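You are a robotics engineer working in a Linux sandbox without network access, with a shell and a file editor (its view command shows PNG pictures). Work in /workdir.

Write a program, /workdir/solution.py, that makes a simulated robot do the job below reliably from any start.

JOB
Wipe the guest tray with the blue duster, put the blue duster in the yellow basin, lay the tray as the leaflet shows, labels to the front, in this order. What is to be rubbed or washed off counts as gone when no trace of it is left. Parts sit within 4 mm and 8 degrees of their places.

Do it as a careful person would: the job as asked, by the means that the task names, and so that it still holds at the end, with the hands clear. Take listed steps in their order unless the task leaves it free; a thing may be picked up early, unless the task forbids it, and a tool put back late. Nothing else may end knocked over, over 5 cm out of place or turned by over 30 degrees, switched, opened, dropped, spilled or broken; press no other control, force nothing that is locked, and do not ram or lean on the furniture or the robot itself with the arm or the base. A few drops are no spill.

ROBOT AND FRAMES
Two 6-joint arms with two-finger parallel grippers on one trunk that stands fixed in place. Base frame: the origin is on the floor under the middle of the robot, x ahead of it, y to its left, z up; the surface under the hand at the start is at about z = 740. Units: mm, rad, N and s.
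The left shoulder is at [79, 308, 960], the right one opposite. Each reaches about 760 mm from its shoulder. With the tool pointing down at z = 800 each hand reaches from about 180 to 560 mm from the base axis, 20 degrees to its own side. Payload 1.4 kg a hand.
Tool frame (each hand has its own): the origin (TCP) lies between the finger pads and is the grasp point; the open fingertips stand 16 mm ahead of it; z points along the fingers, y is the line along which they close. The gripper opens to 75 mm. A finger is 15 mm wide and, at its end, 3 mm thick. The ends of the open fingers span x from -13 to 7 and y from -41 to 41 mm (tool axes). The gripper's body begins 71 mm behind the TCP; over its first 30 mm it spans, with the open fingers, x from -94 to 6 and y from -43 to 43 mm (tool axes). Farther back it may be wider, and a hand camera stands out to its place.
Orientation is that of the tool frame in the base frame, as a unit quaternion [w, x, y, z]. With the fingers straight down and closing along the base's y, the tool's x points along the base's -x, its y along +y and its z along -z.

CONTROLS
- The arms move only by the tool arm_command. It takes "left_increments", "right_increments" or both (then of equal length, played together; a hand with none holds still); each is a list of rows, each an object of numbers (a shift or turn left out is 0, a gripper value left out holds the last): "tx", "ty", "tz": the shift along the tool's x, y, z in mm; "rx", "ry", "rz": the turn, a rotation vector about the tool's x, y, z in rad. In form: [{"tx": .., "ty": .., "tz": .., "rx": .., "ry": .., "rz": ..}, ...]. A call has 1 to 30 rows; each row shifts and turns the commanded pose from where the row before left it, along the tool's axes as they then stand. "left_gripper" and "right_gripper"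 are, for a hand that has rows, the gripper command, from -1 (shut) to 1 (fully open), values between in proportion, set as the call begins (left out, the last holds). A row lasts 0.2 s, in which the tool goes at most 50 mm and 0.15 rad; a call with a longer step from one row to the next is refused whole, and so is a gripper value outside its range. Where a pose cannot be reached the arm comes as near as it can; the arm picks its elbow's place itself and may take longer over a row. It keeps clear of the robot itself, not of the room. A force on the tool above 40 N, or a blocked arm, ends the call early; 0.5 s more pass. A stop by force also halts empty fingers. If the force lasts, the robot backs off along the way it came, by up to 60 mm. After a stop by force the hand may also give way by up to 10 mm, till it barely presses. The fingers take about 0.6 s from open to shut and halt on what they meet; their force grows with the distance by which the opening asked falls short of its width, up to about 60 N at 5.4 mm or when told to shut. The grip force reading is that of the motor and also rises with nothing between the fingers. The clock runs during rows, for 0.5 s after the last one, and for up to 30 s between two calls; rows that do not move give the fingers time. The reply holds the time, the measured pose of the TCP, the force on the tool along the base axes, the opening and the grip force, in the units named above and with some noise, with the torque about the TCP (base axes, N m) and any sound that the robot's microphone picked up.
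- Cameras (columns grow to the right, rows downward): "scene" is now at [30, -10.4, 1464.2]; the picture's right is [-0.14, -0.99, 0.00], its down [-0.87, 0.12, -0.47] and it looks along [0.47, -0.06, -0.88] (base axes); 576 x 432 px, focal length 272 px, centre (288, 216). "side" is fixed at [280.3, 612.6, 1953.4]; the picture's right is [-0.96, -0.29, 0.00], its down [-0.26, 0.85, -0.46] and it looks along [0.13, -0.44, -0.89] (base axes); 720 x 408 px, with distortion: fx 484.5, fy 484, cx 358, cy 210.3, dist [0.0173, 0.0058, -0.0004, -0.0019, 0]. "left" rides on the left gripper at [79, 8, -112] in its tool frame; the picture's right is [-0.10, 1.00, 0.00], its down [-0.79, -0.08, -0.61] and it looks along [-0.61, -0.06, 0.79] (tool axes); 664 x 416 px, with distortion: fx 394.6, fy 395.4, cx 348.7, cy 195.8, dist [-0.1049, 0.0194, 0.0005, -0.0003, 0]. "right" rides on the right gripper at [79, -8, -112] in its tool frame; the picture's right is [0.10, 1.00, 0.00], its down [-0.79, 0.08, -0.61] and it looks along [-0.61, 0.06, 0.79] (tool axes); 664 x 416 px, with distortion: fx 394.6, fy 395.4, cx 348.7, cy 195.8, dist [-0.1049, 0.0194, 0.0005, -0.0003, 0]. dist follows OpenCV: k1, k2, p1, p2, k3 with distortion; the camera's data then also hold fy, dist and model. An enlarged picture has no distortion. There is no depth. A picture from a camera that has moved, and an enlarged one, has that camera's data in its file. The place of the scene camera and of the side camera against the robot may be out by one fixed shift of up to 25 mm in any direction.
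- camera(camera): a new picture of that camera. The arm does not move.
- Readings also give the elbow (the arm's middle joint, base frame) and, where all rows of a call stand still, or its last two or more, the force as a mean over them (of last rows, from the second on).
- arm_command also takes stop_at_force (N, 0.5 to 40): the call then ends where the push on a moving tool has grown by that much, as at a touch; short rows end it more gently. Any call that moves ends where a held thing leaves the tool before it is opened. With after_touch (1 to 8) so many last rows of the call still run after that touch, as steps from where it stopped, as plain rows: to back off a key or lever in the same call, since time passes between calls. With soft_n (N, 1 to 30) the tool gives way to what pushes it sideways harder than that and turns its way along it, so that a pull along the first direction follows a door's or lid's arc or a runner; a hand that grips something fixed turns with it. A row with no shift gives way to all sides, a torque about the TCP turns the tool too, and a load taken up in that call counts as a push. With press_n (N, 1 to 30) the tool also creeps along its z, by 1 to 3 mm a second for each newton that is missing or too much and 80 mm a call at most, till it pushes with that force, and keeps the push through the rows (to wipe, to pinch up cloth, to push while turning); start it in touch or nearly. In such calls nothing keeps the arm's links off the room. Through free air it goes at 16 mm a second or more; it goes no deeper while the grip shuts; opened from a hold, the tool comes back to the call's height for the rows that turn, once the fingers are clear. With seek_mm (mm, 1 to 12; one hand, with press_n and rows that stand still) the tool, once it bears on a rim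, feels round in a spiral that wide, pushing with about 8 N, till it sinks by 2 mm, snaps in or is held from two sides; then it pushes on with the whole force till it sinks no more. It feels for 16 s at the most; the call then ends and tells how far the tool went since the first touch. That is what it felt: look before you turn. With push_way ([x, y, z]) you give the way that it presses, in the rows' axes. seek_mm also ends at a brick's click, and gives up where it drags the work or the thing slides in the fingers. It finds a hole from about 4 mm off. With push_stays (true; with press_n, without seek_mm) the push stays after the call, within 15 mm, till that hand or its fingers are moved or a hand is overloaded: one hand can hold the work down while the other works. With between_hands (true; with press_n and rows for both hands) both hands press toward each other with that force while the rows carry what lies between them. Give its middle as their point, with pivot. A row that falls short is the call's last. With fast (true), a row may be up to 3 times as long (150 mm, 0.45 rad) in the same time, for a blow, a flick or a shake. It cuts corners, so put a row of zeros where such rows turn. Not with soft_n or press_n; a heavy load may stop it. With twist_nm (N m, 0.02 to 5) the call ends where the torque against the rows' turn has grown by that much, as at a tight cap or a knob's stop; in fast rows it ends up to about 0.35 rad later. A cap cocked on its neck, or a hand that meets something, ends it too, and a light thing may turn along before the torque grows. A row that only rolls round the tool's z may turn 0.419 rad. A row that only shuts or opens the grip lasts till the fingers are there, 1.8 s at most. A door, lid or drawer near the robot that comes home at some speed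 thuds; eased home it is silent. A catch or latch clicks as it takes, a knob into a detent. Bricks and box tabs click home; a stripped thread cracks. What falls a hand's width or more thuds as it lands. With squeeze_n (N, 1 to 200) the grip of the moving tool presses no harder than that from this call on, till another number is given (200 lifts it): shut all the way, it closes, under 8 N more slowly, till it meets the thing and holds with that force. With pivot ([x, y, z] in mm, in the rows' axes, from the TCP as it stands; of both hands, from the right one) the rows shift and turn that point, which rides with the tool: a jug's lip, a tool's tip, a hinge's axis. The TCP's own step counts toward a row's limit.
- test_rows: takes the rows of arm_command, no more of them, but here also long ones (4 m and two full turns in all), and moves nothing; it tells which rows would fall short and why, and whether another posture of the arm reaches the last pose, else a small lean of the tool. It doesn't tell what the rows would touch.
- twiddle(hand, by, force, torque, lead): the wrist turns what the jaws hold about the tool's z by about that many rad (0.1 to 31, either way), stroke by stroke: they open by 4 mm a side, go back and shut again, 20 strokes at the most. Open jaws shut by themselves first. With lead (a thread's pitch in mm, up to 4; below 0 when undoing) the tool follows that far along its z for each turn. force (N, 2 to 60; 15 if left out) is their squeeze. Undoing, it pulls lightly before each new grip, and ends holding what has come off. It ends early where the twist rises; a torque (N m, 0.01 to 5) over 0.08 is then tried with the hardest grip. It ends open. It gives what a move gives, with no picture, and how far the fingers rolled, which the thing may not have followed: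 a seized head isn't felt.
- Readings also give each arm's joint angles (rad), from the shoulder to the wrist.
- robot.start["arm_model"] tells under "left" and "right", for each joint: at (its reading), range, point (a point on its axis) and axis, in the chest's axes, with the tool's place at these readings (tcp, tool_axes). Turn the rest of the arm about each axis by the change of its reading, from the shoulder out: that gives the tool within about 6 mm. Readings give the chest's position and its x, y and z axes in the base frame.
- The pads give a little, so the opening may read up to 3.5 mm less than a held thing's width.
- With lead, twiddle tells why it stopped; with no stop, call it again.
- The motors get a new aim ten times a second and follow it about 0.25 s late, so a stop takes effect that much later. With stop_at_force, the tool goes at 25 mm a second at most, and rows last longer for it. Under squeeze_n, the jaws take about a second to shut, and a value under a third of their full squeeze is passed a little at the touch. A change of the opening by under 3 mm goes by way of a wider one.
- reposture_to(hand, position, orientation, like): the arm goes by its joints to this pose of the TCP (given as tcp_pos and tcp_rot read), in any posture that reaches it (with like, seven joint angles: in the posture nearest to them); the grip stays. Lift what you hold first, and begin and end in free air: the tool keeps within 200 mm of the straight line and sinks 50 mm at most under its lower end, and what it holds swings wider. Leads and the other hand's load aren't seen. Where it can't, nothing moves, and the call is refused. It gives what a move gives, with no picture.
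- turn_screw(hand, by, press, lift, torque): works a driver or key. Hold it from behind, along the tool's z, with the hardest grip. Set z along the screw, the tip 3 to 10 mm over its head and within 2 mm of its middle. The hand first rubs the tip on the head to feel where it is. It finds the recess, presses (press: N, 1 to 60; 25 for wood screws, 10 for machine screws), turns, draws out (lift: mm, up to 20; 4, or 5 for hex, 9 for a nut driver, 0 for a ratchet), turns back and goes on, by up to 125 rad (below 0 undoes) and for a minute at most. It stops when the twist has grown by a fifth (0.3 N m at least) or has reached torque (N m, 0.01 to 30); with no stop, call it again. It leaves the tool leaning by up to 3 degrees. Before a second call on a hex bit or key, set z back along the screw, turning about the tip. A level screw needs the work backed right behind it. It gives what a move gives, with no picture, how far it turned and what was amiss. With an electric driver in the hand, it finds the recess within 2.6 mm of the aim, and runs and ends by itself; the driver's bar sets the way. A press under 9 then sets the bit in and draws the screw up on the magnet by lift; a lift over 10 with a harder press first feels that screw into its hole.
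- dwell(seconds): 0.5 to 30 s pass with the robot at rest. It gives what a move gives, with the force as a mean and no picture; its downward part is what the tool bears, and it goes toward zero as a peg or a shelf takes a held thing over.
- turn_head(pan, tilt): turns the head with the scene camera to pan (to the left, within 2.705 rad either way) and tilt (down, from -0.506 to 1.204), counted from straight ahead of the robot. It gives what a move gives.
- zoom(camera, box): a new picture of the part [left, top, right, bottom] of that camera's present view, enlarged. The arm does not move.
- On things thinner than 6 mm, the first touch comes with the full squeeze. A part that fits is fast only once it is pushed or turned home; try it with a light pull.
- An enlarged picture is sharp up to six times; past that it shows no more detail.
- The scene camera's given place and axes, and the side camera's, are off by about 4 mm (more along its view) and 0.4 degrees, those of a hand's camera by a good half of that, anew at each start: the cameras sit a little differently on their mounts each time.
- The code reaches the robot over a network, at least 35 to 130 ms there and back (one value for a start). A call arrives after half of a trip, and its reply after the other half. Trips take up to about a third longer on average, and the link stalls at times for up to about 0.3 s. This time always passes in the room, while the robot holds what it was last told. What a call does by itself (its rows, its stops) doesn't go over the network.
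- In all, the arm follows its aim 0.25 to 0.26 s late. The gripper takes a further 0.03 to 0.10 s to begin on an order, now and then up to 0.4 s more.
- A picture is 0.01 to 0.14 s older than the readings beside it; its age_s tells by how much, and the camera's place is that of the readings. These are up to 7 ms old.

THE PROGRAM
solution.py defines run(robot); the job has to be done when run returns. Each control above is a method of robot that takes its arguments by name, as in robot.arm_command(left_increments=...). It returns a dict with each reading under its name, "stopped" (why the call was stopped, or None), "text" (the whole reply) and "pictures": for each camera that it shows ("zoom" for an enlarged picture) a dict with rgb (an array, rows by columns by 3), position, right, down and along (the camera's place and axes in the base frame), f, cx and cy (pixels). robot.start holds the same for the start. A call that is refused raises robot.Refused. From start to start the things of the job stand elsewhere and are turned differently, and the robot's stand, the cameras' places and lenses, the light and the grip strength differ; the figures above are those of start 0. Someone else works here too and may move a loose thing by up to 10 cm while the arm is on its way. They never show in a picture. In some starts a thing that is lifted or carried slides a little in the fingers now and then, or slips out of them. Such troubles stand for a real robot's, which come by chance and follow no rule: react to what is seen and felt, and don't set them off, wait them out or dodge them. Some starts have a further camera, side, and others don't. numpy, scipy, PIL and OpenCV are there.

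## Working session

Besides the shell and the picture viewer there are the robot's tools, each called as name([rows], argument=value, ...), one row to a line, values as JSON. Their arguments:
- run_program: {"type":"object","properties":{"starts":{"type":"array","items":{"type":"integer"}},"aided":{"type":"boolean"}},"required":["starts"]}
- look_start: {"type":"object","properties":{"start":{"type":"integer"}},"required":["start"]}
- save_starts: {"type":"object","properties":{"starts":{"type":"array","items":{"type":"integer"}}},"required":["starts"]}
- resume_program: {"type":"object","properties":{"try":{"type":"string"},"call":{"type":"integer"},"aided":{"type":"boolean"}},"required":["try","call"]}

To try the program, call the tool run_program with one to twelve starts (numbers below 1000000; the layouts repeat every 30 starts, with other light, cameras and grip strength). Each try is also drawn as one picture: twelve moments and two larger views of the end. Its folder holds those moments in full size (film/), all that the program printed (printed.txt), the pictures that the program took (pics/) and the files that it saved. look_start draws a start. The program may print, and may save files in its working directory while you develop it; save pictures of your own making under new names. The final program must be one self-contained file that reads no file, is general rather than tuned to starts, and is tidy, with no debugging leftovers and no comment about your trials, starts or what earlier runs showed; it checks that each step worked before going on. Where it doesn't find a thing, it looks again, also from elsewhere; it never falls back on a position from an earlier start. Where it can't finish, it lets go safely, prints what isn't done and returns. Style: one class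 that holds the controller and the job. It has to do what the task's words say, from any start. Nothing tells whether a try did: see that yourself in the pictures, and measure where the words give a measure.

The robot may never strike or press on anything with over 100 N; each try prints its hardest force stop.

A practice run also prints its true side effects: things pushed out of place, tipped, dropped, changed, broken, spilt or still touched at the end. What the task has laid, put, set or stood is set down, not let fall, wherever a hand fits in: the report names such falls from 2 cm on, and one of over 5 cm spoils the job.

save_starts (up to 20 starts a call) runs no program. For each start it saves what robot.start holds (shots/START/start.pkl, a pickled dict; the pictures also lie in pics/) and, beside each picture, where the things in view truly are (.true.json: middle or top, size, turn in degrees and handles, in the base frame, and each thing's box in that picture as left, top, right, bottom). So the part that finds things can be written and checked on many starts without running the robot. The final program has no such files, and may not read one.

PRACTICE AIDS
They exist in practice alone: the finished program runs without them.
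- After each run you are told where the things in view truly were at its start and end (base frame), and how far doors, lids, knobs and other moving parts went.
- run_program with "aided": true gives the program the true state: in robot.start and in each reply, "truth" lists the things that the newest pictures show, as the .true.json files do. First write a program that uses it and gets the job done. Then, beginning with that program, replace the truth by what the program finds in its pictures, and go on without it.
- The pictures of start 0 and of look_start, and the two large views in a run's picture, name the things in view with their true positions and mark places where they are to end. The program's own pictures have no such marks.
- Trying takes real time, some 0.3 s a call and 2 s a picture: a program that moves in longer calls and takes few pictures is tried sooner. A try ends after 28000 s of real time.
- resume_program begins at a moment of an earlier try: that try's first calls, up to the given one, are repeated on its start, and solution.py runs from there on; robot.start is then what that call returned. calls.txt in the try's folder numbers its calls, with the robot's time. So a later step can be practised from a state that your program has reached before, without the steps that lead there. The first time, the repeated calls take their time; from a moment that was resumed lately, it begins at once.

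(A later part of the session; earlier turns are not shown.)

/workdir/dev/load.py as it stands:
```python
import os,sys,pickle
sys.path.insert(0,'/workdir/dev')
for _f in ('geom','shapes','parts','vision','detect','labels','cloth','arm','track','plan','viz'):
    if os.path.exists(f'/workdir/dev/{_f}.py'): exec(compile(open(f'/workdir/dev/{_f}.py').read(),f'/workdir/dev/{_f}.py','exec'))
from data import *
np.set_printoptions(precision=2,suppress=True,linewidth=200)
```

```bash
cd /workdir; cat dev/ctl_lay.py; cat dev/debug.py
```

```text
    # ------------------------------------------------------------ taking and putting

    def in_hand(self, arm):
        """The grasp that the arm has, in the form of grasps to choose from."""
        return Record(tools=true_tool(arm)[None], grips=arm.grip[None], widths=np.array([arm.gap]),
                      openings=np.array([arm.gap]), costs=np.zeros(1))

    def still_holds(self, arm):
        """Whether the fingers still rest on the thing; if not, its place is no longer known."""
        if arm.held and arm.gap < 0.6 * arm.width:
            forget(arm.held)
            arm.held.last, arm.held = None, None
        return arm.held is not None

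    def approach(self, thing, move):
        """Brings the open hand over a thing, looking twice; returns how far that is from its planned pose."""
        arm, planned, turn = move.arm, thing.T, label_turns(thing)[0]
        self.calibrate(arm)
        top = apply(planned, thing.shape.skin[:, :3])[:, 2].max()
        for near in (False, True):
            if thing.T is None:
                return None
            tool, before = thing.T @ inv(planned) @ move.tool, thing.T
            if near:
                q = readings_for(arm, tool)
                arrived = joint_room(q) > -0.02 and self.travel(
                    arm, ascent(arm, q, underside(arm, q) + top + 22 - tool[2, 3])[-1], opening=move.opening)
            else:
                arrived = self.travel(arm, viewpoint(arm, middle_of(thing), self.obstacles(), tool))
            if (not arrived or not self.sight(arm, thing) or self.disturbed
                    or np.linalg.norm(thing.T[:3, 3] - before[:3, 3]) > (12 if near else 7)
                    or abs(wrap(label_turns(thing)[0] - turn)) > 0.3):
                return None
        return thing.T @ inv(planned)

    def take(self, thing, move):
        """Closes the hand on a thing, and tells whether it has it."""
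        arm, correction = move.arm, self.approach(thing, move)
        if correction is None:
            return False
        tool = correction @ move.tool
        if thing is self.duster:
            self.line(arm, shifted(tool, -4 * UP), 60.0, free=False)
        elif self.line(arm, tool, 70.0):
            self.settle(arm, tool, PAD, tolerances(2.2, 2.2, 0.05, 0.05), 3)
        else:
            self.rise(arm)
            self.disturbed = True
            return False
        self.set_fingers(arm, 0.0, squeeze_n=thing.shape.squeeze)
        width = 10.0 if thing is self.duster else move.width
        if not 0.6 * width - 1 < arm.gap < width + 8:
            self.set_fingers(arm, move.opening)
            self.rise(arm)
            self.disturbed = True
            return False
        miss = inv(true_tool(arm)) @ tool
        arm.held, arm.width, arm.source = thing, arm.gap, thing.T
        arm.grip = arm.first_grip = pose(ry(rotvec(miss[:3, :3])[1]), miss[:3, 3] * [1, 0, 1]) @ move.grip
        return True

    def fit_grip(self, arm, view):
        """Finds in the hand's picture how the thing sits between the fingers."""
        tool, results = true_tool(arm), []
        axes = np.kron(np.eye(2), tool[:3, :3])
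        for prior in (spread(1.2, 1.2, 1.0, 0.012, 0.02, 0.02), spread(6, 1.5, 7, 0.02, 0.16, 0.03)):
            trial = Record(shape=arm.held.shape, T=tool @ arm.first_grip)
            results.append(fit(view, [trial], view.screens[:-1], apply(tool, PAD), axes @ prior @ axes.T))
        slid = results[1].support > max(results[0].support + 0.1, 0.6 * arm.held.shape.crisp)
        arm.grip = inv(tool) @ results[int(slid)].motion @ tool @ arm.first_grip
        if slid:
            arm.first_grip = arm.grip
        arm.held.T = tool @ arm.grip
        read_label(view, arm.held, view.screens[:-1])
        return results

    def inspect(self, arm, move):
        """Looks at the held thing and at its place; false if either is not as the move was planned for."""
        thing = arm.held
        holder = thing.holder if move.kind == "lay" and thing.holder is not self.tray else None
        view = self.look(arm, holder)
        if thing is self.duster:
            return not self.disturbed
        self.fit_grip(arm, view)
        if holder:
            result = fit_level(view, holder, view.screens, 1.5, 0.02)
            if result.count > 20 and result.support < 0.45 * holder.shape.crisp:
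                self.disturbed = True
            else:
                self.correct(holder, result.motion)
        change = between(move.target @ inv(move.grip), self.aim(thing, move) @ inv(arm.grip))
        return not self.disturbed and np.linalg.norm(change[:3]) < 12 and np.linalg.norm(change[3:]) < 0.2

    @staticmethod
    def aim(thing, move):
        """The move's target, after what has since been seen of the thing's holder and label."""
        if move.kind != "lay":
            return move.target
        home, turns = home_pose(thing), label_turns(thing)
        return home @ pose(rz(turns[0] if len(turns) == 1 else heading(inv(home) @ move.target)))

    def enter(self, arm, move, depth):
        """Lowers the held thing just past the rim of its place, and tells whether it went in.

        The last bit is done by the shoulder alone, whose arc can be aimed much more surely.
        """
        play = 0.45 * arm.held.shape.play
        for _ in range(6):
            if not self.inspect(arm, move):
                return None
            target = self.aim(arm.held, move)
            mouth = readings_for(arm, shifted(target, depth * UP) @ inv(arm.grip))
            if not joint_room(mouth) > -0.03:
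                return None
            arc = joint_rates(arm.side, mouth, target[:3, 3] + depth * UP)[:3, 1]
            sink = np.array([0, -1 / arc[2], 0, 0, 0, 0])
            weights = tolerances(play, 2.0, 0.03, 0.02)
            weights[:2, 2] = -arc[:2] / arc[2] / play
            if self.settle(arm, true_tool(arm, mouth - 5.5 * sink), arm.grip[:3, 3], weights) == 0:
                break
        above = apply(true_tool(arm), arm.grip[:3, 3])[2] - target[2, 3] - depth
        self.follow(arm, [(arm.q + (above + 4.5) * sink)[None]], 30.0, free=False)
        self.line(arm, shifted(target, max(depth - 11, move.drop) * UP) @ inv(arm.grip), 40.0, free=False)
        return apply(true_tool(arm), arm.grip[:3, 3])[2] < target[2, 3] + depth - 5

    def insert(self, arm, move, depth):
        """Puts the held thing down to the bottom of a close-fitting place, with several attempts."""
        for _ in range(5):
            entered = self.enter(arm, move, depth)
            if not self.still_holds(arm):
                break
            if entered:
                self.line(arm, shifted(self.aim(arm.held, move), (move.drop - 1.5) * UP) @ inv(arm.grip), 45.0, free=False)
                return True
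            self.line(arm, shifted(true_tool(arm), 12 * UP), free=False)
            if entered is None:
                break
        return False

    def hover(self, arm, move):
        """Brings the held thing to just above its place, where nothing drags on it as it is lined up."""
        for step in range(4):
            if not self.inspect(arm, move):
                return False
            tool = shifted(self.aim(arm.held, move), max(move.drop, 3.0) * UP) @ inv(arm.grip)
            if step == 0:
                self.line(arm, tool)
            if self.settle(arm, tool, arm.grip[:3, 3], tolerances(1.0, 2.0, 0.03, 0.012)) == 0 and step:
                break
        return True

    def put(self, move):
        """Carries the held thing to the move's target and sets it down; false if that did not come about."""
        arm, thing = move.arm, move.arm.held
        depth = rise_over(move.target, thing.shape, self.obstacles(self.tray))
        q = readings_for(arm, move.target @ inv(arm.grip))
        arrived = joint_room(q) > -0.03 and self.travel(arm, ascent(arm, q, underside(arm, q) + depth + 22)[-1])
        if not self.still_holds(arm) or not arrived:
            return False
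        if move.kind != "lay":
            done = self.inspect(arm, move)
            if done:
                height = 3.0 if thing is self.duster else move.drop - 1.0
                self.line(arm, shifted(move.target, height * UP) @ inv(arm.grip), 45.0, free=False)
        else:
            done = self.insert(arm, move, depth) if thing.shape.play < 2.5 else self.hover(arm, move)
        if self.still_holds(arm) and done:
            self.let_go(arm, self.aim(thing, move), move.release)
        return done

    def let_go(self, arm, T, opening):
        """Opens the hand, lifts it off the thing that now stands at T, and looks whether it does."""
        thing = arm.held
        self.set_fingers(arm, opening)
        arm.held, thing.T = None, T
        top = apply(T, thing.shape.skin[:, :3])[:, 2].max()
        self.rise(arm, underside(arm, arm.q) + top + 28 - true_tool(arm)[2, 3])
        self.sight(arm, thing, 2.0)

    def give_back(self, arm):
        """Lowers the held thing where it was taken from until it touches, and lets go."""
        q = readings_for(arm, arm.source @ inv(arm.grip))
        if joint_room(q) > -0.03:
            self.travel(arm, ascent(arm, q, underside(arm, q) + 45)[-1])
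        if self.still_holds(arm):
            height = lowest(arm.held.shape, true_tool(arm) @ arm.grip) - TABLE
            self.line(arm, shifted(true_tool(arm), -height * UP), 30.0, free=False, stop_at_force=6)
            self.let_go(arm, arm.source, arm.gap + 14)

    def draw(self, thing, move):
        """Slides a thing that the hand has closed on along the table."""
        arm, start = move.arm, true_tool(move.arm)
        way = move.target[:3, 3] - thing.T[:3, 3]
        self.line(arm, shifted(start, 0.15 * way + 2 * UP), 30.0, free=False)
        self.line(arm, shifted(start, way + UP), 50.0, free=False)
        self.let_go(arm, move.target, move.release)

    # ------------------------------------------------------------ laying the tray

    def in_place(self, thing, slack=1.0):
        """Whether a part sits in its holder as the leaflet shows, for all that is known."""
        if thing.T is None or thing.holder.T is None or not upright(thing.T):
            return False
        miss = inv(home_pose(thing)) @ thing.T
        turns = label_turns(thing)
        turn = 0.0 if len(turns) == ROUND else np.abs(wrap(turns - heading(miss))).min()
        return (np.linalg.norm(miss[:2, 3]) < (2.4 if thing.shape.play > 2 else 4.0) * slack and abs(miss[2, 3]) < 3
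                and turn < (0.022 if thing.shape.radius > 90 else 0.09) * slack)

    def ready(self, thing):
        """Whether the holder of a part is there to take it."""
        return thing.holder is self.tray or self.ready(thing.holder) and self.in_place(thing.holder, 6.0)

    def targets(self, thing):
        """The poses in which a thing would sit as the leaflet shows."""
        return (home_pose(thing) if self.ready(thing) else due_pose(thing)) @ pose(rz(label_turns(thing)))

    def deliver(self, arm, move):
        """Lays what the arm holds in its place, or else sets it down where it can be taken anew."""
        thing = arm.held
        for attempt in range(6):
            if not self.still_holds(arm):
                return
            if self.disturbed:
                self.rise(arm)
                self.survey()
            picks, targets, obstacles, plan = self.in_hand(arm), self.targets(thing), self.obstacles(), None
            if move.kind == "lay" and attempt < 3 and self.ready(thing):
                plan = plan_lay([(arm, picks)], thing.shape, targets, obstacles)
            elif move.kind != "lay" and attempt == 0:
                plan = best_place(arm, thing.shape, picks, move.target[None], obstacles, False)
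            plan = plan or plan_aside(self.arms, arm, picks, thing, targets, obstacles, self.region)
            if not plan or self.put(plan):
                break
        if self.still_holds(arm):
            self.give_back(arm)

    def shift(self, thing, ready):
        """Makes the next move with a part, towards its place or else aside; false if none can be planned."""
        move = plan_move(self.arms, thing, self.targets(thing), self.obstacles(thing), self.region, ready)
        if move and self.take(thing, move):
            if move.kind == "draw":
                self.draw(thing, move)
            else:
                self.deliver(move.arm, move)
        return move is not None

    def lay(self, thing):
        """One step towards having a part in its place: finding it, reading it, making room, or moving it."""
        thing.tries += 1
        if self.disturbed or thing.T is None:
            self.survey()
            self.search()
        for _ in range(2):
            if thing.T is not None and not label_known(thing):
                self.visit(thing, outlooks=label_outlooks(thing))
        if thing.T is None or not self.ready(thing) or self.in_place(thing):
            return
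        settle_label(thing)
        home = Record(shape=thing.shape, T=home_pose(thing))
        loose = [part for part in self.standing(thing) if part.holder and not self.in_place(part, 6.0)]
        intruders = [part for part in loose if overlap(home, part)]
        if intruders or not self.shift(thing, True):
            loose.sort(key=lambda part: np.linalg.norm(middle_of(part) - middle_of(thing)))
            if not any(self.shift(part, False) for part in intruders or loose[:3]):
                self.disturbed = True

    def laid(self, thing):
        """Whether a part needs no more work; one that carries others is not lifted again."""
        return self.in_place(thing, 1.0 + thing.tries / 10) and (label_known(thing) or thing.tries > 4) or any(self.riders(thing))

    def lay_tray(self):
        """Lays the parts step by step, and checks all from the head after each step."""
        for count in LAYOUT_STEPS:
            for _ in range(4):
                waiting = [part for part in self.parts[:count] if not self.laid(part) and part.tries < MOST_TRIES]
                for part in waiting:
                    while self.ready(part) and not self.laid(part) and part.tries < MOST_TRIES:
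                        self.lay(part)
                if waiting:
                    self.survey()
                    self.search()


# ---- development only
import pickle as _pickle
np.set_printoptions(precision=1, suppress=True, linewidth=200)
_count = [0]


def keep(view, name, things=None, **extra):
    _count[0] += 1
    f = f"v{_count[0]:03d}_{name}".replace(" ", "_")
    cv2.imwrite(f + ".jpg", view.rgb[:, :, ::-1].astype(np.uint8), [cv2.IMWRITE_JPEG_QUALITY, 96])
    _pickle.dump(dict(T=view.T, f=view.f, centre=view.centre,
                      things={n: t.T for n, t in (things or {}).items()}, **extra), open(f + ".pkl", "wb"))
    return f


_trace = open("trace.txt", "w", buffering=1)


def log(*words):
    print(*words, file=_trace)


class Traced:
    """Logs every call."""
    def __init__(self, robot, job):
        self._robot, self._job, self.start, self.Refused, self.n, self.clock = robot, job, robot.start, robot.Refused, 0, 0

    def __getattr__(self, name):
        def call(**kw):
            r = getattr(self._robot, name)(**kw)
            self.n += 1
            if "clock" in r:
                self.last, self.clock = r, r["clock"]
            if name in ("arm_command", "reposture_to"):
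                arm = [a for a in self._job.arms if a.name + "_increments" in kw or kw.get("hand") == a.name][0]
                q = read_joints(r, arm.name)
                extra = [l for l in r["text"].split("\n") if not l.startswith(("left", "right", "clock", "chest", "head"))]
                opts = {k: (len(v) if k.endswith("ments") else round(v, 2) if isinstance(v, float) else v) for k, v in kw.items() if k not in ("position", "orientation")}
                log(f"  #{self.n} {r['clock']:.1f}", name[:3], *[f"{k[:7]}={v}" for k, v in opts.items()], "tcp", np.array(r[arm.name + "_tcp_pos"]).round(),
                    "lag", ((solve_joints(arm.side, arm.command) - q) * 1000).round(), "F", r[arm.name + "_force"], "gap", r[arm.name + "_finger_gap"], r["stopped"] or "", *extra)
            return r
        return call


_init = GuestTray.__init__


def _traced_init(self, robot):
    _init(self, Traced(robot, self))


GuestTray.__init__ = _traced_init


def _fmt(v):
    if isinstance(v, Record):
        if hasattr(v, "kind"):
            return f"<{v.kind} {v.arm.name} cost {v.cost:.1f} w{v.width:.0f} op{v.opening:.0f}/{v.release:.0f} tilt{np.degrees(np.arccos(np.clip(-v.tool[2, 2], -1, 1))):.0f} to {v.target[:3, 3].round()}>"
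        if hasattr(v, "support"):
            return f"<sup {v.support:.2f} n{v.count} {v.step[:3]} {(v.step[3:] * 1000).round()}>"
        return getattr(v, "name", "<>")
    if isinstance(v, list):
        return "[" + " ".join(_fmt(x) for x in v) + "]"
    if isinstance(v, float):
        return f"{v:.1f}"
    return "" if callable(v) or isinstance(v, np.ndarray) else str(v)


def _wrap(name, before=True):
    old = getattr(GuestTray, name)

    def new(self, *a, **k):
        if before:
            log(f"{name}(", *[_fmt(x) for x in a], ")")
        r = old(self, *a, **k)
        if r is not None and name != "survey" and not (name in ("sight", "inspect") and r):
            log(f" {name} ->", _fmt(r))
        return r
    setattr(GuestTray, name, new)


for _n in ("take", "put", "rub", "lay", "draw", "visit", "survey", "give_back", "follow_tray"):
    _wrap(_n)
for _n in ("enter", "fit_grip", "settle", "sight", "inspect"):
    _wrap(_n, False)
_look, _overview, _fit_level = GuestTray.look, GuestTray.overview, fit_level


def _new_look(self, arm, *unsure):
    view = _look(self, arm, *unsure)
    f = keep(view, arm.name + "_" + (arm.held.name if arm.held else unsure[0].name if unsure else ""), self.things, tool=true_tool(arm), gap=arm.gap,
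             held=arm.held and arm.held.name, grip=arm.grip)
    low = [f"{t.name}:{s:.2f}" for t, s in zip(self.standing(*unsure), view.agreement.shares) if s < 0.5 * t.shape.crisp]
    log("  look", f, _fmt(view.agreement), *low, "DISTURBED" * self.disturbed)
    return view


def _new_overview(self, points=None):
    view = _overview(self, points)
    log("  overview", keep(view, "scene", self.things))
    return view


def fit_level(view, thing, screens, shift, turn):
    r = _fit_level(view, thing, screens, shift, turn)
    if hasattr(thing, "name") and (view.f < 600 or r.support < 0.7 * thing.shape.crisp or np.linalg.norm(r.step[:3]) > 2):
        log("   fit", thing.name, _fmt(r))
    return r


GuestTray.look, GuestTray.overview = _new_look, _new_overview
_find_marks = find_marks


def find_marks(*a):
    m = _find_marks(*a)
    print("marks", len(m), m[np.argsort(-m[:, 2])][:6] * [1, 1, 100] if len(m) < 40 else np.percentile(m[:, 2] * 100, [0, 10, 50, 90, 100]).round())
    return m



_forget, _read_label, _find, _lay = forget, read_label, find, GuestTray.lay


def forget(thing):
    if thing.T is not None:
        log("   FORGET", thing.name, thing.T[:3, 3].round())
    _forget(thing)


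def read_label(view, thing, screens):
    _read_label(view, thing, screens)
    if thing.label is not None and view.f < 600:
        log("   label", thing.name, np.degrees(label_guess(thing)).round())


def find(view, maps, missing, known, *a):
    _find(view, maps, missing, known, *a)
    log("   find", *[f"{t.name}:" + ("-" if t.T is None else f"{t.T[:3, 3].round()}{'' if upright(t.T) else 'LYING'}") for t in missing])


def _new_lay(self, thing):
    try:
        _lay(self, thing)
    except Exception:
        import traceback
        print(traceback.format_exc()[-700:])
        log(traceback.format_exc())
        for arm in self.arms:
            if arm.held:
                self.give_back(arm)
    if thing.T is not None and self.ready(thing):
        m = inv(home_pose(thing)) @ thing.T
        log(" LAID" if self.laid(thing) else " NOT LAID", thing.name, m[:3, 3], round(np.degrees(np.abs(wrap(label_turns(thing) - heading(m))).min()), 1))


GuestTray.lay = _new_lay
_finish = GuestTray.finish


def _new_finish(self):
    _finish(self)
    print(round(self.robot.clock), "s; tries", "".join(str(p.tries) for p in self.parts))
    _pickle.dump({n: (t.T, t.label) for n, t in self.things.items()}, open("end.pkl", "wb"))


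GuestTray.finish = _new_finish
```

```bash
cd /workdir; cat dev/detect.py dev/labels.py
```

```text
# ---------------------------------------------------------------- finding things

SEARCH_AREA = ((130, 900), (-750, 900))


def level_grid(area, step, z):
    (x0, x1), (y0, y1) = area
    x, y = np.meshgrid(np.arange(x0, x1, step), np.arange(y0, y1, step), indexing="ij")
    return np.stack([x, y, np.full(x.shape, z)], -1)


def table_colour(view, screens=()):
    """The commonest colour in the middle of the table, where nothing stands on it or hides it."""
    places = level_grid(((230, 740), (-520, 680)), 8, TABLE).reshape(-1, 3)
    pixels = project(view, places)[0]
    shown = in_frame(view, pixels) & unobstructed(view.T[:3, 3], places, np.zeros(len(places)), screens)
    for thing in screens:
        if thing.shape is TRAY or thing.shape is BASIN:
            shown &= distance(places, thing.shape.solids[1], thing.T) > 20
    colours = sample(view.smooth, pixels[None, shown if shown.sum() > 50 else slice(None)])[0]
    typical = np.median(colours, 0)
    for reach in (0.3, 0.2, 0.15):
        misses = np.abs(np.log((colours + 4) / (typical + 4))).max(1)
        typical = np.median(colours[misses <= max(reach, misses.min())], 0)
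    return typical


def colour_maps(view, screens=()):
    """For each known colour, how likely each pixel has it; the maps are half the picture's size."""
    logs = np.log((cv2.pyrDown(view.rgb) + 4) / (table_colour(view, screens) + 4)).astype(np.float32)
    red, blue, light = logs[..., 0] - logs[..., 1], logs[..., 2] - logs[..., 1], logs[..., 1]
    maps = {}
    for name, (r, b, level, level_spread) in COLOURS.items():
        size, angle = float(np.hypot(r, b)), np.arctan2(b, r)
        c, s = float(np.cos(angle)), float(np.sin(angle))
        along, across = 0.018 + 0.2 * size, 0.018 + 0.07 * size
        miss = (((c * red + s * blue - size) / along) ** 2 + ((c * blue - s * red) / across) ** 2
                + ((light - level) / level_spread) ** 2)
        maps[name] = (1 + miss / 8) ** -5.5 / (along * across * level_spread)
    total = sum(maps.values()) + 0.5
    return {name: likelihood / total for name, likelihood in maps.items()}


def silhouette(view, thing, scale=1.0):
    pixels = project(view, apply(thing.T, thing.shape.skin[:, :3]))[0]
    return cv2.convexHull(np.rint(pixels * scale).astype(np.int32))


def unclaimed(view, maps, sought, things):
    """The map of a thing's colour, made undecided where others stand and on areas too large for it."""
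    likelihood = maps[sought.colour]
    size = int(1.1 * sought.shape.radius * view.f / (view.T[2, 3] - TABLE))
    taken = np.uint8(cv2.morphologyEx(cv2.blur(likelihood, (5, 5)), cv2.MORPH_OPEN, np.ones((size, size))) > 0.3)
    covered = np.zeros_like(taken)
    for thing in things:
        if thing.shape is not TRAY:
            alike = sought.colour in (thing.colour, "white", "slate")
            cv2.fillConvexPoly(taken if alike else covered, silhouette(view, thing, 0.5), 1)
    likelihood = np.maximum(likelihood, covered * np.float32(0.3))
    return np.where(cv2.dilate(taken, np.ones((3, 3))), np.float32(0.3), likelihood)


def probe(view, image, places, offsets):
    """The values of a half-size map at each offset from each place."""
    a, b = (np.float32(v @ view.T[:3, :3]) for v in (places - view.T[:3, 3], offsets))
    scale = np.float32(view.f / 2) / (a[:, 2:] + b[:, 2])
    columns, rows = ((a[:, k, None] + b[:, k]) * scale + np.float32(view.centre[k] / 2) for k in (0, 1))
    return np.concatenate([cv2.remap(image, columns[k:k + 30000], rows[k:k + 30000], cv2.INTER_LINEAR)
                           for k in range(0, len(places), 30000)])


def colour_scores(view, likelihood, shape, rest, places, yaws):
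    """For places and turns: how much more of its colour a shape would cover than lie beside it."""
    skin = shape.skin[shape.tinted & (shape.skin[:, 3:] @ rest[2, :3] > -0.5)]
    skin = skin[np.linspace(0, len(skin) - 1, min(len(skin), 71)).astype(int)]
    footprint = apply(rest, shape.skin[:, :3])
    outward = rz(np.arange(16) * np.pi / 8 + 0.13)[:, :, 0]
    beside = (footprint[(footprint @ outward.T).argmax(0)] + 9 * outward) * [1, 1, 0]
    beside = np.r_[beside, (beside + np.roll(beside, 1, 0)) / 2]
    outward = np.r_[outward, unit(outward + np.roll(outward, 1, 0))]
    beside, outward = np.r_[beside, beside + footprint[:, 2].max() * UP], np.r_[outward, -outward] + 0.1 * UP
    sight = np.float32(unit(view.T[:3, 3] - places))

    def mean(points, normals):
        facing = np.clip(sight @ np.float32(normals.T), -0.04, 0.25) + np.float32(0.041)
        return dot(probe(view, likelihood, places, points), facing) / facing.sum(1)

    return np.array([mean(apply(T @ rest, skin[:, :3]), skin[:, 3:] @ (T @ rest)[:3, :3].T)
                     - 0.7 * mean(apply(T, beside), apply(T, outward)) for T in pose(rz(yaws))]).T


def best_poses(scores, places, yaws, apart, period, count, least):
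    """The highest scoring level poses that differ from each other."""
    found = []
    while len(found) < count and scores.max() > least:
        i, j = np.unravel_index(scores.argmax(), scores.shape)
        found.append(flat(*places[i], yaws[j]))
        close = np.linalg.norm(places - places[i], axis=1) < apart
        scores[np.ix_(close, np.abs(wrap(yaws - yaws[j], period)) < 0.45)] = least
    return found


def propose(view, likelihood, shape, rest, area, count):
    """The most promising poses of a shape that lies in this way."""
    step = np.clip(shape.radius / 20, 3.5, 10)
    places = level_grid(area, step, TABLE).reshape(-1, 3)
    size = int((0.7 if shape is BASIN else 0.3) * shape.radius * view.f / (view.T[2, 3] - TABLE)) + 1
    near = cv2.dilate(cv2.blur(likelihood, (5, 5)), np.ones((size, size)))
    places = places[probe(view, near, places, apply(rest, shape.middle[None]))[:, 0] > 0.5]
    if not len(places):
        return []
    turns = shape.turns if abs(rest[2, 2]) > 0.9 else ONE_WAY
    yaws = np.zeros(1) if turns == ROUND else np.arange(0, 2 * np.pi / turns - 0.01, np.pi / 24)
    rough = colour_scores(view, likelihood, shape, rest, places, yaws[::6]).max(1)
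    places = places[np.argsort(-rough)[:700]]
    scores = colour_scores(view, likelihood, shape, rest, places, yaws)
    return [T @ rest for T in best_poses(scores, places, yaws, 3.5 * step, 2 * np.pi / turns, count, 0.2)]


def fit_level(view, thing, screens, shift, turn):
    """Fits a thing that may only have slid and turned on what it stands on."""
    if thing.shape.turns == ROUND and abs(thing.T[2, 2]) > 0.9:
        turn = 1e-4
    return fit(view, [thing], screens, middle_of(thing), spread(shift, shift, 0.01, 1e-4, 1e-4, turn))


def overlap(a, b):
    """Whether two things would stand in one another."""
    if np.linalg.norm(middle_of(a) - middle_of(b)) > a.shape.radius + b.shape.radius:
        return False
    for p, q in ((a, b), (b, a)):
        points = apply(p.T, np.r_[p.shape.skin[:, :3], (p.shape.skin[:, :3] + p.shape.middle) / 2])
        if any(distance(points, body, q.T).min() < -3 for body in q.shape.solids):
            return True
    return np.linalg.norm(middle_of(a) - middle_of(b)) < 8


def support_level(place, known):
    """The height of the table, or of the floor of the tray or the basin, at this place."""
    for thing in known:
        if thing.shape is TRAY or thing.shape is BASIN:
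            body = thing.shape.solids[0]
            if (np.abs(apply(inv(thing.T), place)[:2]) < [body.length / 2, body.width / 2]).all():
                return thing.T[2, 3] + thing.shape.floor
    return TABLE


def candidates(view, maps, thing, known, rests, area, count):
    """Poses that a thing may have, each with a measure of how well the picture bears it out."""
    likelihood = unclaimed(view, maps, thing, known)
    found = []
    for rest in rests:
        for T in propose(view, likelihood, thing.shape, rest, area, count):
            trial = Record(shape=thing.shape, colour=thing.colour, T=T)
            trial.T[2, 3] += support_level(middle_of(trial), known) - TABLE
            result = fit_level(view, trial, known + view.blinds, 3 + thing.shape.radius / 40,
                               min(0.15, 8 / thing.shape.radius))
            trial.T = result.motion @ trial.T
            turn = trial.T @ inv(rest)
            tint = colour_scores(view, likelihood, thing.shape, rest, turn[None, :3, 3],
                                 np.array([heading(turn)]))[0, 0]
            shown = result.count / len(contour(thing.shape, trial.T, view.T[:3, 3])[0])
            trial.merit = result.support / thing.shape.crisp * min(0.65 + 0.5 * tint, 1) * min(0.4 + shown, 1)
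            found.append(trial)
    return found


def find(view, maps, missing, known, tumbled=False, area=SEARCH_AREA):
    """Gives those of the missing things that the picture shows their poses; the clearest go first."""
    missing, known = list(missing), list(known)
    for least, count in ((0.9, 3), (0.8, 5), (0.65, 7)):
        found = []
        for kind in {(id(thing.shape), thing.colour): thing for thing in missing}.values():
            alike = sum(thing.shape is kind.shape and thing.colour == kind.colour for thing in missing)
            rests = kind.shape.rests if tumbled else kind.shape.rests[:1]
            found += candidates(view, maps, kind, known, rests, area, count * alike)
        for trial in sorted(found, key=lambda trial: -trial.merit):
            takers = [thing for thing in missing if thing.shape is trial.shape and thing.colour == trial.colour]
            if (takers and trial.merit > least and not any(overlap(trial, other) for other in known)
                    and sum(np.linalg.norm(place - middle_of(trial)) < 15 for place in takers[0].missed_at) < 2):
                takers[0].T = trial.T
                missing = [thing for thing in missing if thing is not takers[0]]
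                known.append(takers[0])


def find_tray(view, maps, tray):
    """Finds the tray and corrects the camera's height and lean, so that it lies on the table."""
    mask = cv2.morphologyEx(cv2.medianBlur(maps["tray"], 3), cv2.MORPH_CLOSE, np.ones((13, 13)))
    mask = np.dstack([100 + 100 * cv2.pyrUp(mask)] * 3)
    masked = Record(rgb=mask, smooth=mask, T=view.T, f=view.f, centre=view.centre)
    eye, trials = view.T[:3, 3], []
    for T in propose(view, maps["tray"], TRAY, np.eye(4), SEARCH_AREA, 2):
        points, outward = TRAY.edges[:, :3], TRAY.edges[:, 6:9]
        averted = (dot(outward, points) > 0) & (dot(outward, unit(apply(inv(T), eye) - points)) < 0.1)
        rim = Record(edges=TRAY.edges[averted], wall=TRAY.wall, screens=[])
        depth = np.outer(*[np.r_[unit(T[:3, 3] - eye), 0, 0, 0]] * 2)
        trial = Record(T=T)
        for picture, trial.shape, prior in (
                (masked, rim, spread(10, 10, 5, 0.001, 0.001, 0.06) + 25 ** 2 * depth),
                (masked, rim, spread(4, 4, 3, 0.004, 0.004, 0.01) + 12 ** 2 * depth),
                (view, TRAY, spread(1, 1, 1, 0.007, 0.007, 0.003) + 5 ** 2 * depth)):
            result = fit(picture, [trial], [PLATE], trial.T[:3, 3], prior)
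            trial.T, trial.support = result.motion @ trial.T, result.support
        trials.append(trial)
    best = max(trials, key=lambda trial: trial.support, default=None)
    if best and best.support > 0.7 * TRAY.crisp:
        lean = twist(np.r_[0, 0, 0, np.cross(best.T[:3, 2], UP)], eye)
        level = lean @ best.T
        view.T = shifted(lean @ view.T, (TABLE - level[2, 3]) * UP)
        away = level[:2, 1] @ level[:2, 3] > 0
        tray.T = flat(*level[:2, 3], TABLE, heading(level) + (0 if away else np.pi))


def find_leaflet(view, leaflet):
    """Finds the leaflet by its margin, which is brighter than what lies around it."""
    light = np.log(cv2.pyrDown(view.smooth).min(-1) + 10)
    points, outward = LEAFLET.edges[::2, :3], LEAFLET.edges[::2, 6:9]

    def contrast(places, R, chosen):
        inner, outer = (probe(view, light, places, (points + d * outward)[chosen] @ R.T) for d in (-4, 5))
        return np.tanh((inner - outer) / 0.15).mean(1)

    places = level_grid(SEARCH_AREA, 4, TABLE).reshape(-1, 3)
    rough = contrast(places, rz(-np.pi / 2), np.abs(points[:, 0]) < 45)
    places = places[np.argsort(-rough)[:2500]]
    yaws = np.arange(-0.5, 0.5, 0.02) - np.pi / 2
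    scores = np.array([contrast(places, R, slice(None)) for R in rz(yaws)]).T
    for T in best_poses(scores, places, yaws, 20, 2 * np.pi, 3, 0.3):
        trial = Record(shape=LEAFLET, T=T)
        result = fit_level(view, trial, [PLATE], 4, 0.02)
        if result.support > 0.6 * LEAFLET.crisp:
            leaflet.T = result.motion @ T
            return


# ---------------------------------------------------------------- labels
# A labelled thing keeps a score for each way in which its label may sit: the first row for even
# turns about its z, the second for the same with the thing upside down.

LABEL_LINES = (([51, 52, 53, 54], 0.72), ([31, 32, 33], 0.37))
LABEL_TINTS = {"yellow": (-0.255, 0.8), "white": (-0.015, 0.043), "green": (0.41, 0.066), "pink": (-0.246, 0.0)}


def label_angles(thing):
    return np.arange(thing.label.shape[1]) * 2 * np.pi / thing.label.shape[1]


def overturned(shape):
    return pose(ON_HEAD, (0, 0, 2 * shape.middle[2]))


def seen_surface(view, thing, T, points, normals, screens):
    """Logarithms of the colours on a grid of surface points, and how squarely each is seen."""
    world = apply(T, points.reshape(-1, 3))
    pixels, eye = project(view, world)[0], view.T[:3, 3]
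    facing = dot(normals.reshape(-1, 3) @ T[:3, :3].T, unit(eye - world))
    shown = (facing > 0.18) & in_frame(view, pixels)
    if shown.any():
        shown[shown] = unobstructed(eye, world[shown], np.full(shown.sum(), id(thing)), screens)
    grid = points.shape[:2]
    return np.log(sample(view.rgb, pixels.reshape(grid + (2,))) + 4), (facing * shown).reshape(grid)


def wrapper_scores(view, thing, screens):
    """Scores for the turns of a bottle's label, by its ends or, seen from the front, by its lines."""
    angles, heights = label_angles(thing), np.r_[20:26, 31:56, 61:68]
    normals = np.broadcast_to(-rz(angles)[:, :, 1], (len(heights), len(angles), 3))
    logs, facing = seen_surface(view, thing, thing.T, 17.5 * normals + heights[:, None, None] * UP, normals, screens)
    ahead = normals[0] @ unit(apply(inv(thing.T), view.T[:3, 3]) * [1, 1, 0])
    apart = np.abs(wrap(angles - angles[:, None]))

    def contrast(image, rows, others):
        """By column: how much higher the image is in some rows than in others, and a weight."""
        a, b = ((facing > 0) & np.isin(heights, chosen)[:, None] for chosen in (rows, others))
        step = (image * a).sum(0) / (a.sum(0) + 1e-6) - (image * b).sum(0) / (b.sum(0) + 1e-6)
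        return step, np.clip(1.5 * ahead - 0.4, 0, 1) * (a.sum(0) > min(len(rows) - 1, 8)) * (b.sum(0) > 2)

    tint = np.array(LABEL_TINTS[thing.colour])
    pale, weights = contrast((logs[..., [0, 2]] - logs[..., 1:2]) @ tint / (tint @ tint), np.r_[31:56], np.r_[20:26, 61:68])
    scores = (apart < np.radians(70.5)) @ (weights * np.clip(3 * pale - 1.5, -1, 1))
    for rows, half_angle in LABEL_LINES if weights.sum() > 30 and pale @ weights > 0.8 * weights.sum() else ():
        ink, shown = contrast(-logs.mean(-1), rows, [35, 36, 37, 45, 46])
        if (shown > 0).sum() > 55:
            ink = gaussian_filter1d(ink * (shown > 0), 1.5, mode="wrap")
            low, high = np.percentile(ink[shown > 0.2], [8, 85 - 25 * half_angle])
            scores += (apart < half_angle) @ (shown * np.clip((2 * ink - low - high) / (high - low + 0.01), -1, 1))
    return np.array([scores, np.zeros(len(angles))])


def print_score(view, thing, T, screens):
    """How well the picture shows the print of a carton or the soap, were the thing turned to T."""
    face = thing.shape.face
    points = level_grid(np.c_[-face.half, face.half], 0.5, 0)
    logs, facing = seen_surface(view, thing, T @ face.frame, points, np.broadcast_to(UP, points.shape), screens)
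    shown = cv2.erode(np.float32(facing > 0), np.ones((5, 5)))
    if shown.mean() < 0.3:
        return 0.0

    def detail(image):
        blurred = [cv2.GaussianBlur(np.float32(image * shown), (0, 0), size) / (cv2.GaussianBlur(shown, (0, 0), size) + 1e-4)
                   for size in (1.2, 6)]
        return (blurred[0] - blurred[1]) * shown

    ink = sum((points[..., 0] > x0) & (points[..., 0] < x1) & (points[..., 1] > y0) & (points[..., 1] < y1)
              for x0, x1, y0, y1 in face.boxes) * (-1 if thing.colour == "white" and thing.shape is not SOAP else 1)
    seen, wanted = np.pad(detail(logs.mean(-1)), 4), detail(ink)
    match = cv2.matchTemplate(seen, wanted, cv2.TM_CCORR).max() / np.linalg.norm(wanted)
    likeness = match / np.sqrt((seen ** 2).sum() + 0.004 ** 2 * shown.sum())
    return 40 * (likeness - 0.3) * shown.mean() * min(2.5 * facing.max(), 1)


def read_label(view, thing, screens):
    """Adds what the picture shows of a thing's label to what is known, the older counting less."""
    if thing.shape is BOTTLE:
        scores = wrapper_scores(view, thing, screens)
    elif thing.shape.face:
        scores = np.array([[print_score(view, thing, thing.T @ flip @ pose(rz(angle)), screens)
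                            for angle in label_angles(thing)] for flip in (np.eye(4), overturned(thing.shape))])
    else:
        return
    thing.label = scores + thing.label * (1 - min(np.ptp(scores) / 40, 0.3))


def settle_label(thing):
    """Turns the pose of a standing box upside down if its label says so."""
    if thing.shape.face and thing.label[1].max() > thing.label[0].max() + 3:
        thing.T, thing.label = thing.T @ overturned(thing.shape), thing.label[::-1].copy()


def label_guess(thing):
    """The likeliest turn of the label about the thing's z, and its spread."""
    weights = np.exp(thing.label[0] - thing.label[0].max())
    mean = weights @ np.exp(1j * label_angles(thing)) / weights.sum()
    return np.angle(mean), np.sqrt(max(2 - 2 * abs(mean), 0))


def label_known(thing):
    return thing.label is None or label_guess(thing)[1] < (0.09 if thing.shape is BOTTLE else 0.4)


def label_turns(thing):
    """The turns from its home pose in which a thing would be as the leaflet shows, for all that is known."""
    if thing.label is not None and label_guess(thing)[1] < 1.0:
        return np.array([-label_guess(thing)[0]])
    return np.arange(thing.shape.turns) * 2 * np.pi / thing.shape.turns


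def label_outlooks(thing):
    """Places, counted from a thing, from which a camera would learn most about its label."""
    if thing.shape is BOTTLE:
        ways = -rz(label_guess(thing)[0] + np.array([-1.1, 1.1]))[:, :, 1]
    else:
        ways = np.outer([-1, 1], thing.shape.face.frame[:3, 2])
    return 170 * (ways @ thing.T[:3, :3].T + UP)


def forget(thing):
    """Gives up a thing's pose, and with it what was known of its label."""
    thing.last, thing.T = thing.T, None
    thing.label = np.zeros((2, 180)) if thing.shape is BOTTLE else np.zeros((2, 2)) if thing.shape.face else None
```

```bash
cd /workdir; for s in 0 1 2 3 4 5 6 7 8 9 10 12; do echo "== $s: $(tail -2 runs/019_start$s/printed.txt | tr '\n' ' ' | cut -c1-250)"; done; ls runs/019_start4 | head -5; ls runs/019_start4 | grep -v '^v'; wc -l runs/019_start*/trace.txt; du -sh runs; df -h /workdir | tail -1; sed -n 58,66p dev/plan.py
```

```text
== 0: 4711 s; tries 41111992649194321 Not done: laying the carton rack, laying the bottle stand, laying the back coaster, laying the front coaster, laying the vanity kit, laying the shower cap, laying the shampoo, laying the soap 
== 1: 1807 s; tries 11113112754331192 Not done: laying the carton rack, laying the bottle stand, laying the back cover 
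== 2: 1997 s; tries 41111112997411191 Not done: laying the carton rack, laying the bottle stand, laying the conditioner, laying the back cover 
== 3: 1423 s; tries 21911111953541122 Not done: laying the bottle stand, laying the soap dish, laying the conditioner, laying the shower gel, laying the soap 
== 4: 1458 s; tries 11122112141771121 Not done: laying the bottle stand 
== 5: 2821 s; tries 11212114657179900 Not done: laying the carton rack, laying the bottle stand, laying the conditioner, laying the soap, laying the back glass, laying the front glass, laying the back cover, laying the front cover 
== 6: 3369 s; tries 42423224889469203 Not done: laying the bottle stand, laying the front coaster, laying the shower gel, laying the shampoo, laying the body lotion, laying the back glass, laying the back cover 
== 7: 1918 s; tries 11711231932111122 Not done: laying the carton rack, laying the conditioner 
== 8: 1873 s; tries 11211121189291622 Not done: laying the bottle stand, laying the soap dish, laying the front coaster, laying the shampoo, laying the soap 
== 9: 1573 s; tries 11211112578521112 Not done: laying the carton rack 
== 10: 1509 s; tries 12212121769311920 Not done: laying the carton rack, laying the bottle stand, laying the shower gel, laying the front glass, laying the front cover 
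== 12: 1832 s; tries 11111111569571121 Not done: laying the bottle stand, laying the shower gel, laying the shampoo, laying the body lotion 
calls.txt
end.pkl
film
film.png
pics
calls.txt
end.pkl
film
film.png
pics
printed.txt
solution.py
trace.txt
   8388 runs/019_start0/trace.txt
   2683 runs/019_start1/trace.txt
   2260 runs/019_start10/trace.txt
   2341 runs/019_start12/trace.txt
   2986 runs/019_start2/trace.txt
   2013 runs/019_start3/trace.txt
   2185 runs/019_start4/trace.txt
   4363 runs/019_start5/trace.txt
   4341 runs/019_start6/trace.txt
   2680 runs/019_start7/trace.txt
   2538 runs/019_start8/trace.txt
   2339 runs/019_start9/trace.txt
  39117 total
3.6G	runs
/dev/vda        252G  5.2G   77G   7% /
    costs = 1.5 * tilt ** 2 + 1.5 * np.clip(1 - room / 0.25, 0, 1) ** 2
    return np.where((room > 0.02) & (tilt < 1.15), costs, np.inf)


def room_costs(arm, tools, widths, margins, obstacles, thing, ample=14.0):
    """How tight it is for the open hand around a thing at these poses, and the openings that suit."""
    q, costs, openings = readings_for(arm, tools), [], []
    for margin, cost in margins:
        opening = np.minimum(widths + margin, FULL_OPENING)
```

```bash
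cd /workdir; grep -n "^lay(\| LAID\|NOT LAID" runs/019_start4/trace.txt | cut -c1-110 | paste - - | cut -c1-150 | head -60
```

```text
10:lay( carton rack )	58: LAID carton rack [-0.8 -0.2 -0. ] 0.3
59:lay( bottle stand )	104: LAID bottle stand [-0.3  0.3  0. ] 0.2
105:lay( soap dish )	133: LAID soap dish [ 0.1 -0.2  0. ] 0.5
134:lay( back coaster )	154:lay( back coaster )
188: LAID back coaster [ 0.7 -0.5  0. ] 0.0	189:lay( front coaster )
223: NOT LAID front coaster [ 7.4 -3.9 -0. ] 0.0	224:lay( front coaster )
255: LAID front coaster [0.  0.4 0. ] 0.0	261:lay( vanity kit )
341: LAID vanity kit [-0.3 -0.4  0. ] 0.1	342:lay( shower cap )
424: LAID shower cap [-1.1 -1.4  0. ] 0.0	425:lay( dental kit )
452: NOT LAID dental kit [-278.9 -224.8   -9. ] 72.5	453:lay( dental kit )
822: LAID dental kit [-1.2 -0.8  0. ] 0.0	829:lay( conditioner )
894: LAID conditioner [-0.1 -3.   0. ] 0.2	895:lay( shower gel )
911: NOT LAID shower gel [-142.4  205.    -9. ] 25.4	912:lay( shower gel )
1015: NOT LAID shower gel [-346.3 -140.5   -9. ] 25.7	1016:lay( shower gel )
1065: LAID shower gel [1.8 0.3 0. ] 1.6	1066:lay( shampoo )
1146: LAID shampoo [0.1 0.8 0. ] 2.0	1147:lay( body lotion )
1274: NOT LAID body lotion [ 1.5 -1.1  0. ] 15.6	1275:lay( body lotion )
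1348: LAID body lotion [ 1.6 -0.9  0. ] 0.1	1357:lay( body lotion )
1503: NOT LAID body lotion [-391.7 -144.6   -9. ] 159.6	1504:lay( body lotion )
1587: NOT LAID body lotion [ 2.1 -1.8  0. ] 8.4	1588:lay( body lotion )
1643: LAID body lotion [ 1.5 -1.7  0. ] 0.2	1652:lay( soap )
1714: NOT LAID soap [ 0.5 -6.6 -0. ] 0.5	1715:lay( soap )
1726: NOT LAID soap [ -1.  -11.2  -0. ] 179.9	1727:lay( soap )
1741: LAID soap [-1.6 -0.9 -0. ] 0.3	1742:lay( back glass )
1797: LAID back glass [ 2.5 -1.   0. ] 0.0	1798:lay( front glass )
1869: LAID front glass [ 3.  -2.8  0. ] 0.0	1878:lay( shower gel )
1885: LAID shower gel [ 0.4  0.8 -0. ] 4.1	1886:lay( body lotion )
1912: LAID body lotion [ 1.5 -1.   0. ] 4.2	1913:lay( soap )
1928: LAID soap [-1.4  0.2 -0. ] 0.1	1936:lay( soap )
1943: LAID soap [-1.5  0.3 -0. ] 0.1	1951:lay( body lotion )
2032: LAID body lotion [ 0.6 -1.2  0. ] 0.4	2041:lay( back cover )
2096:lay( back cover )	2104: LAID back cover [-0.1  3.2  0. ] 0.0
2105:lay( front cover )	2148: LAID front cover [-0.5 -0.2  0. ] 0.0
2157:lay( soap )	2169: NOT LAID soap [ 7.6  2.  -0. ] 3.1
2170:lay( soap )	2177: LAID soap [-1.8  1.6 -0. ] 3.3
```

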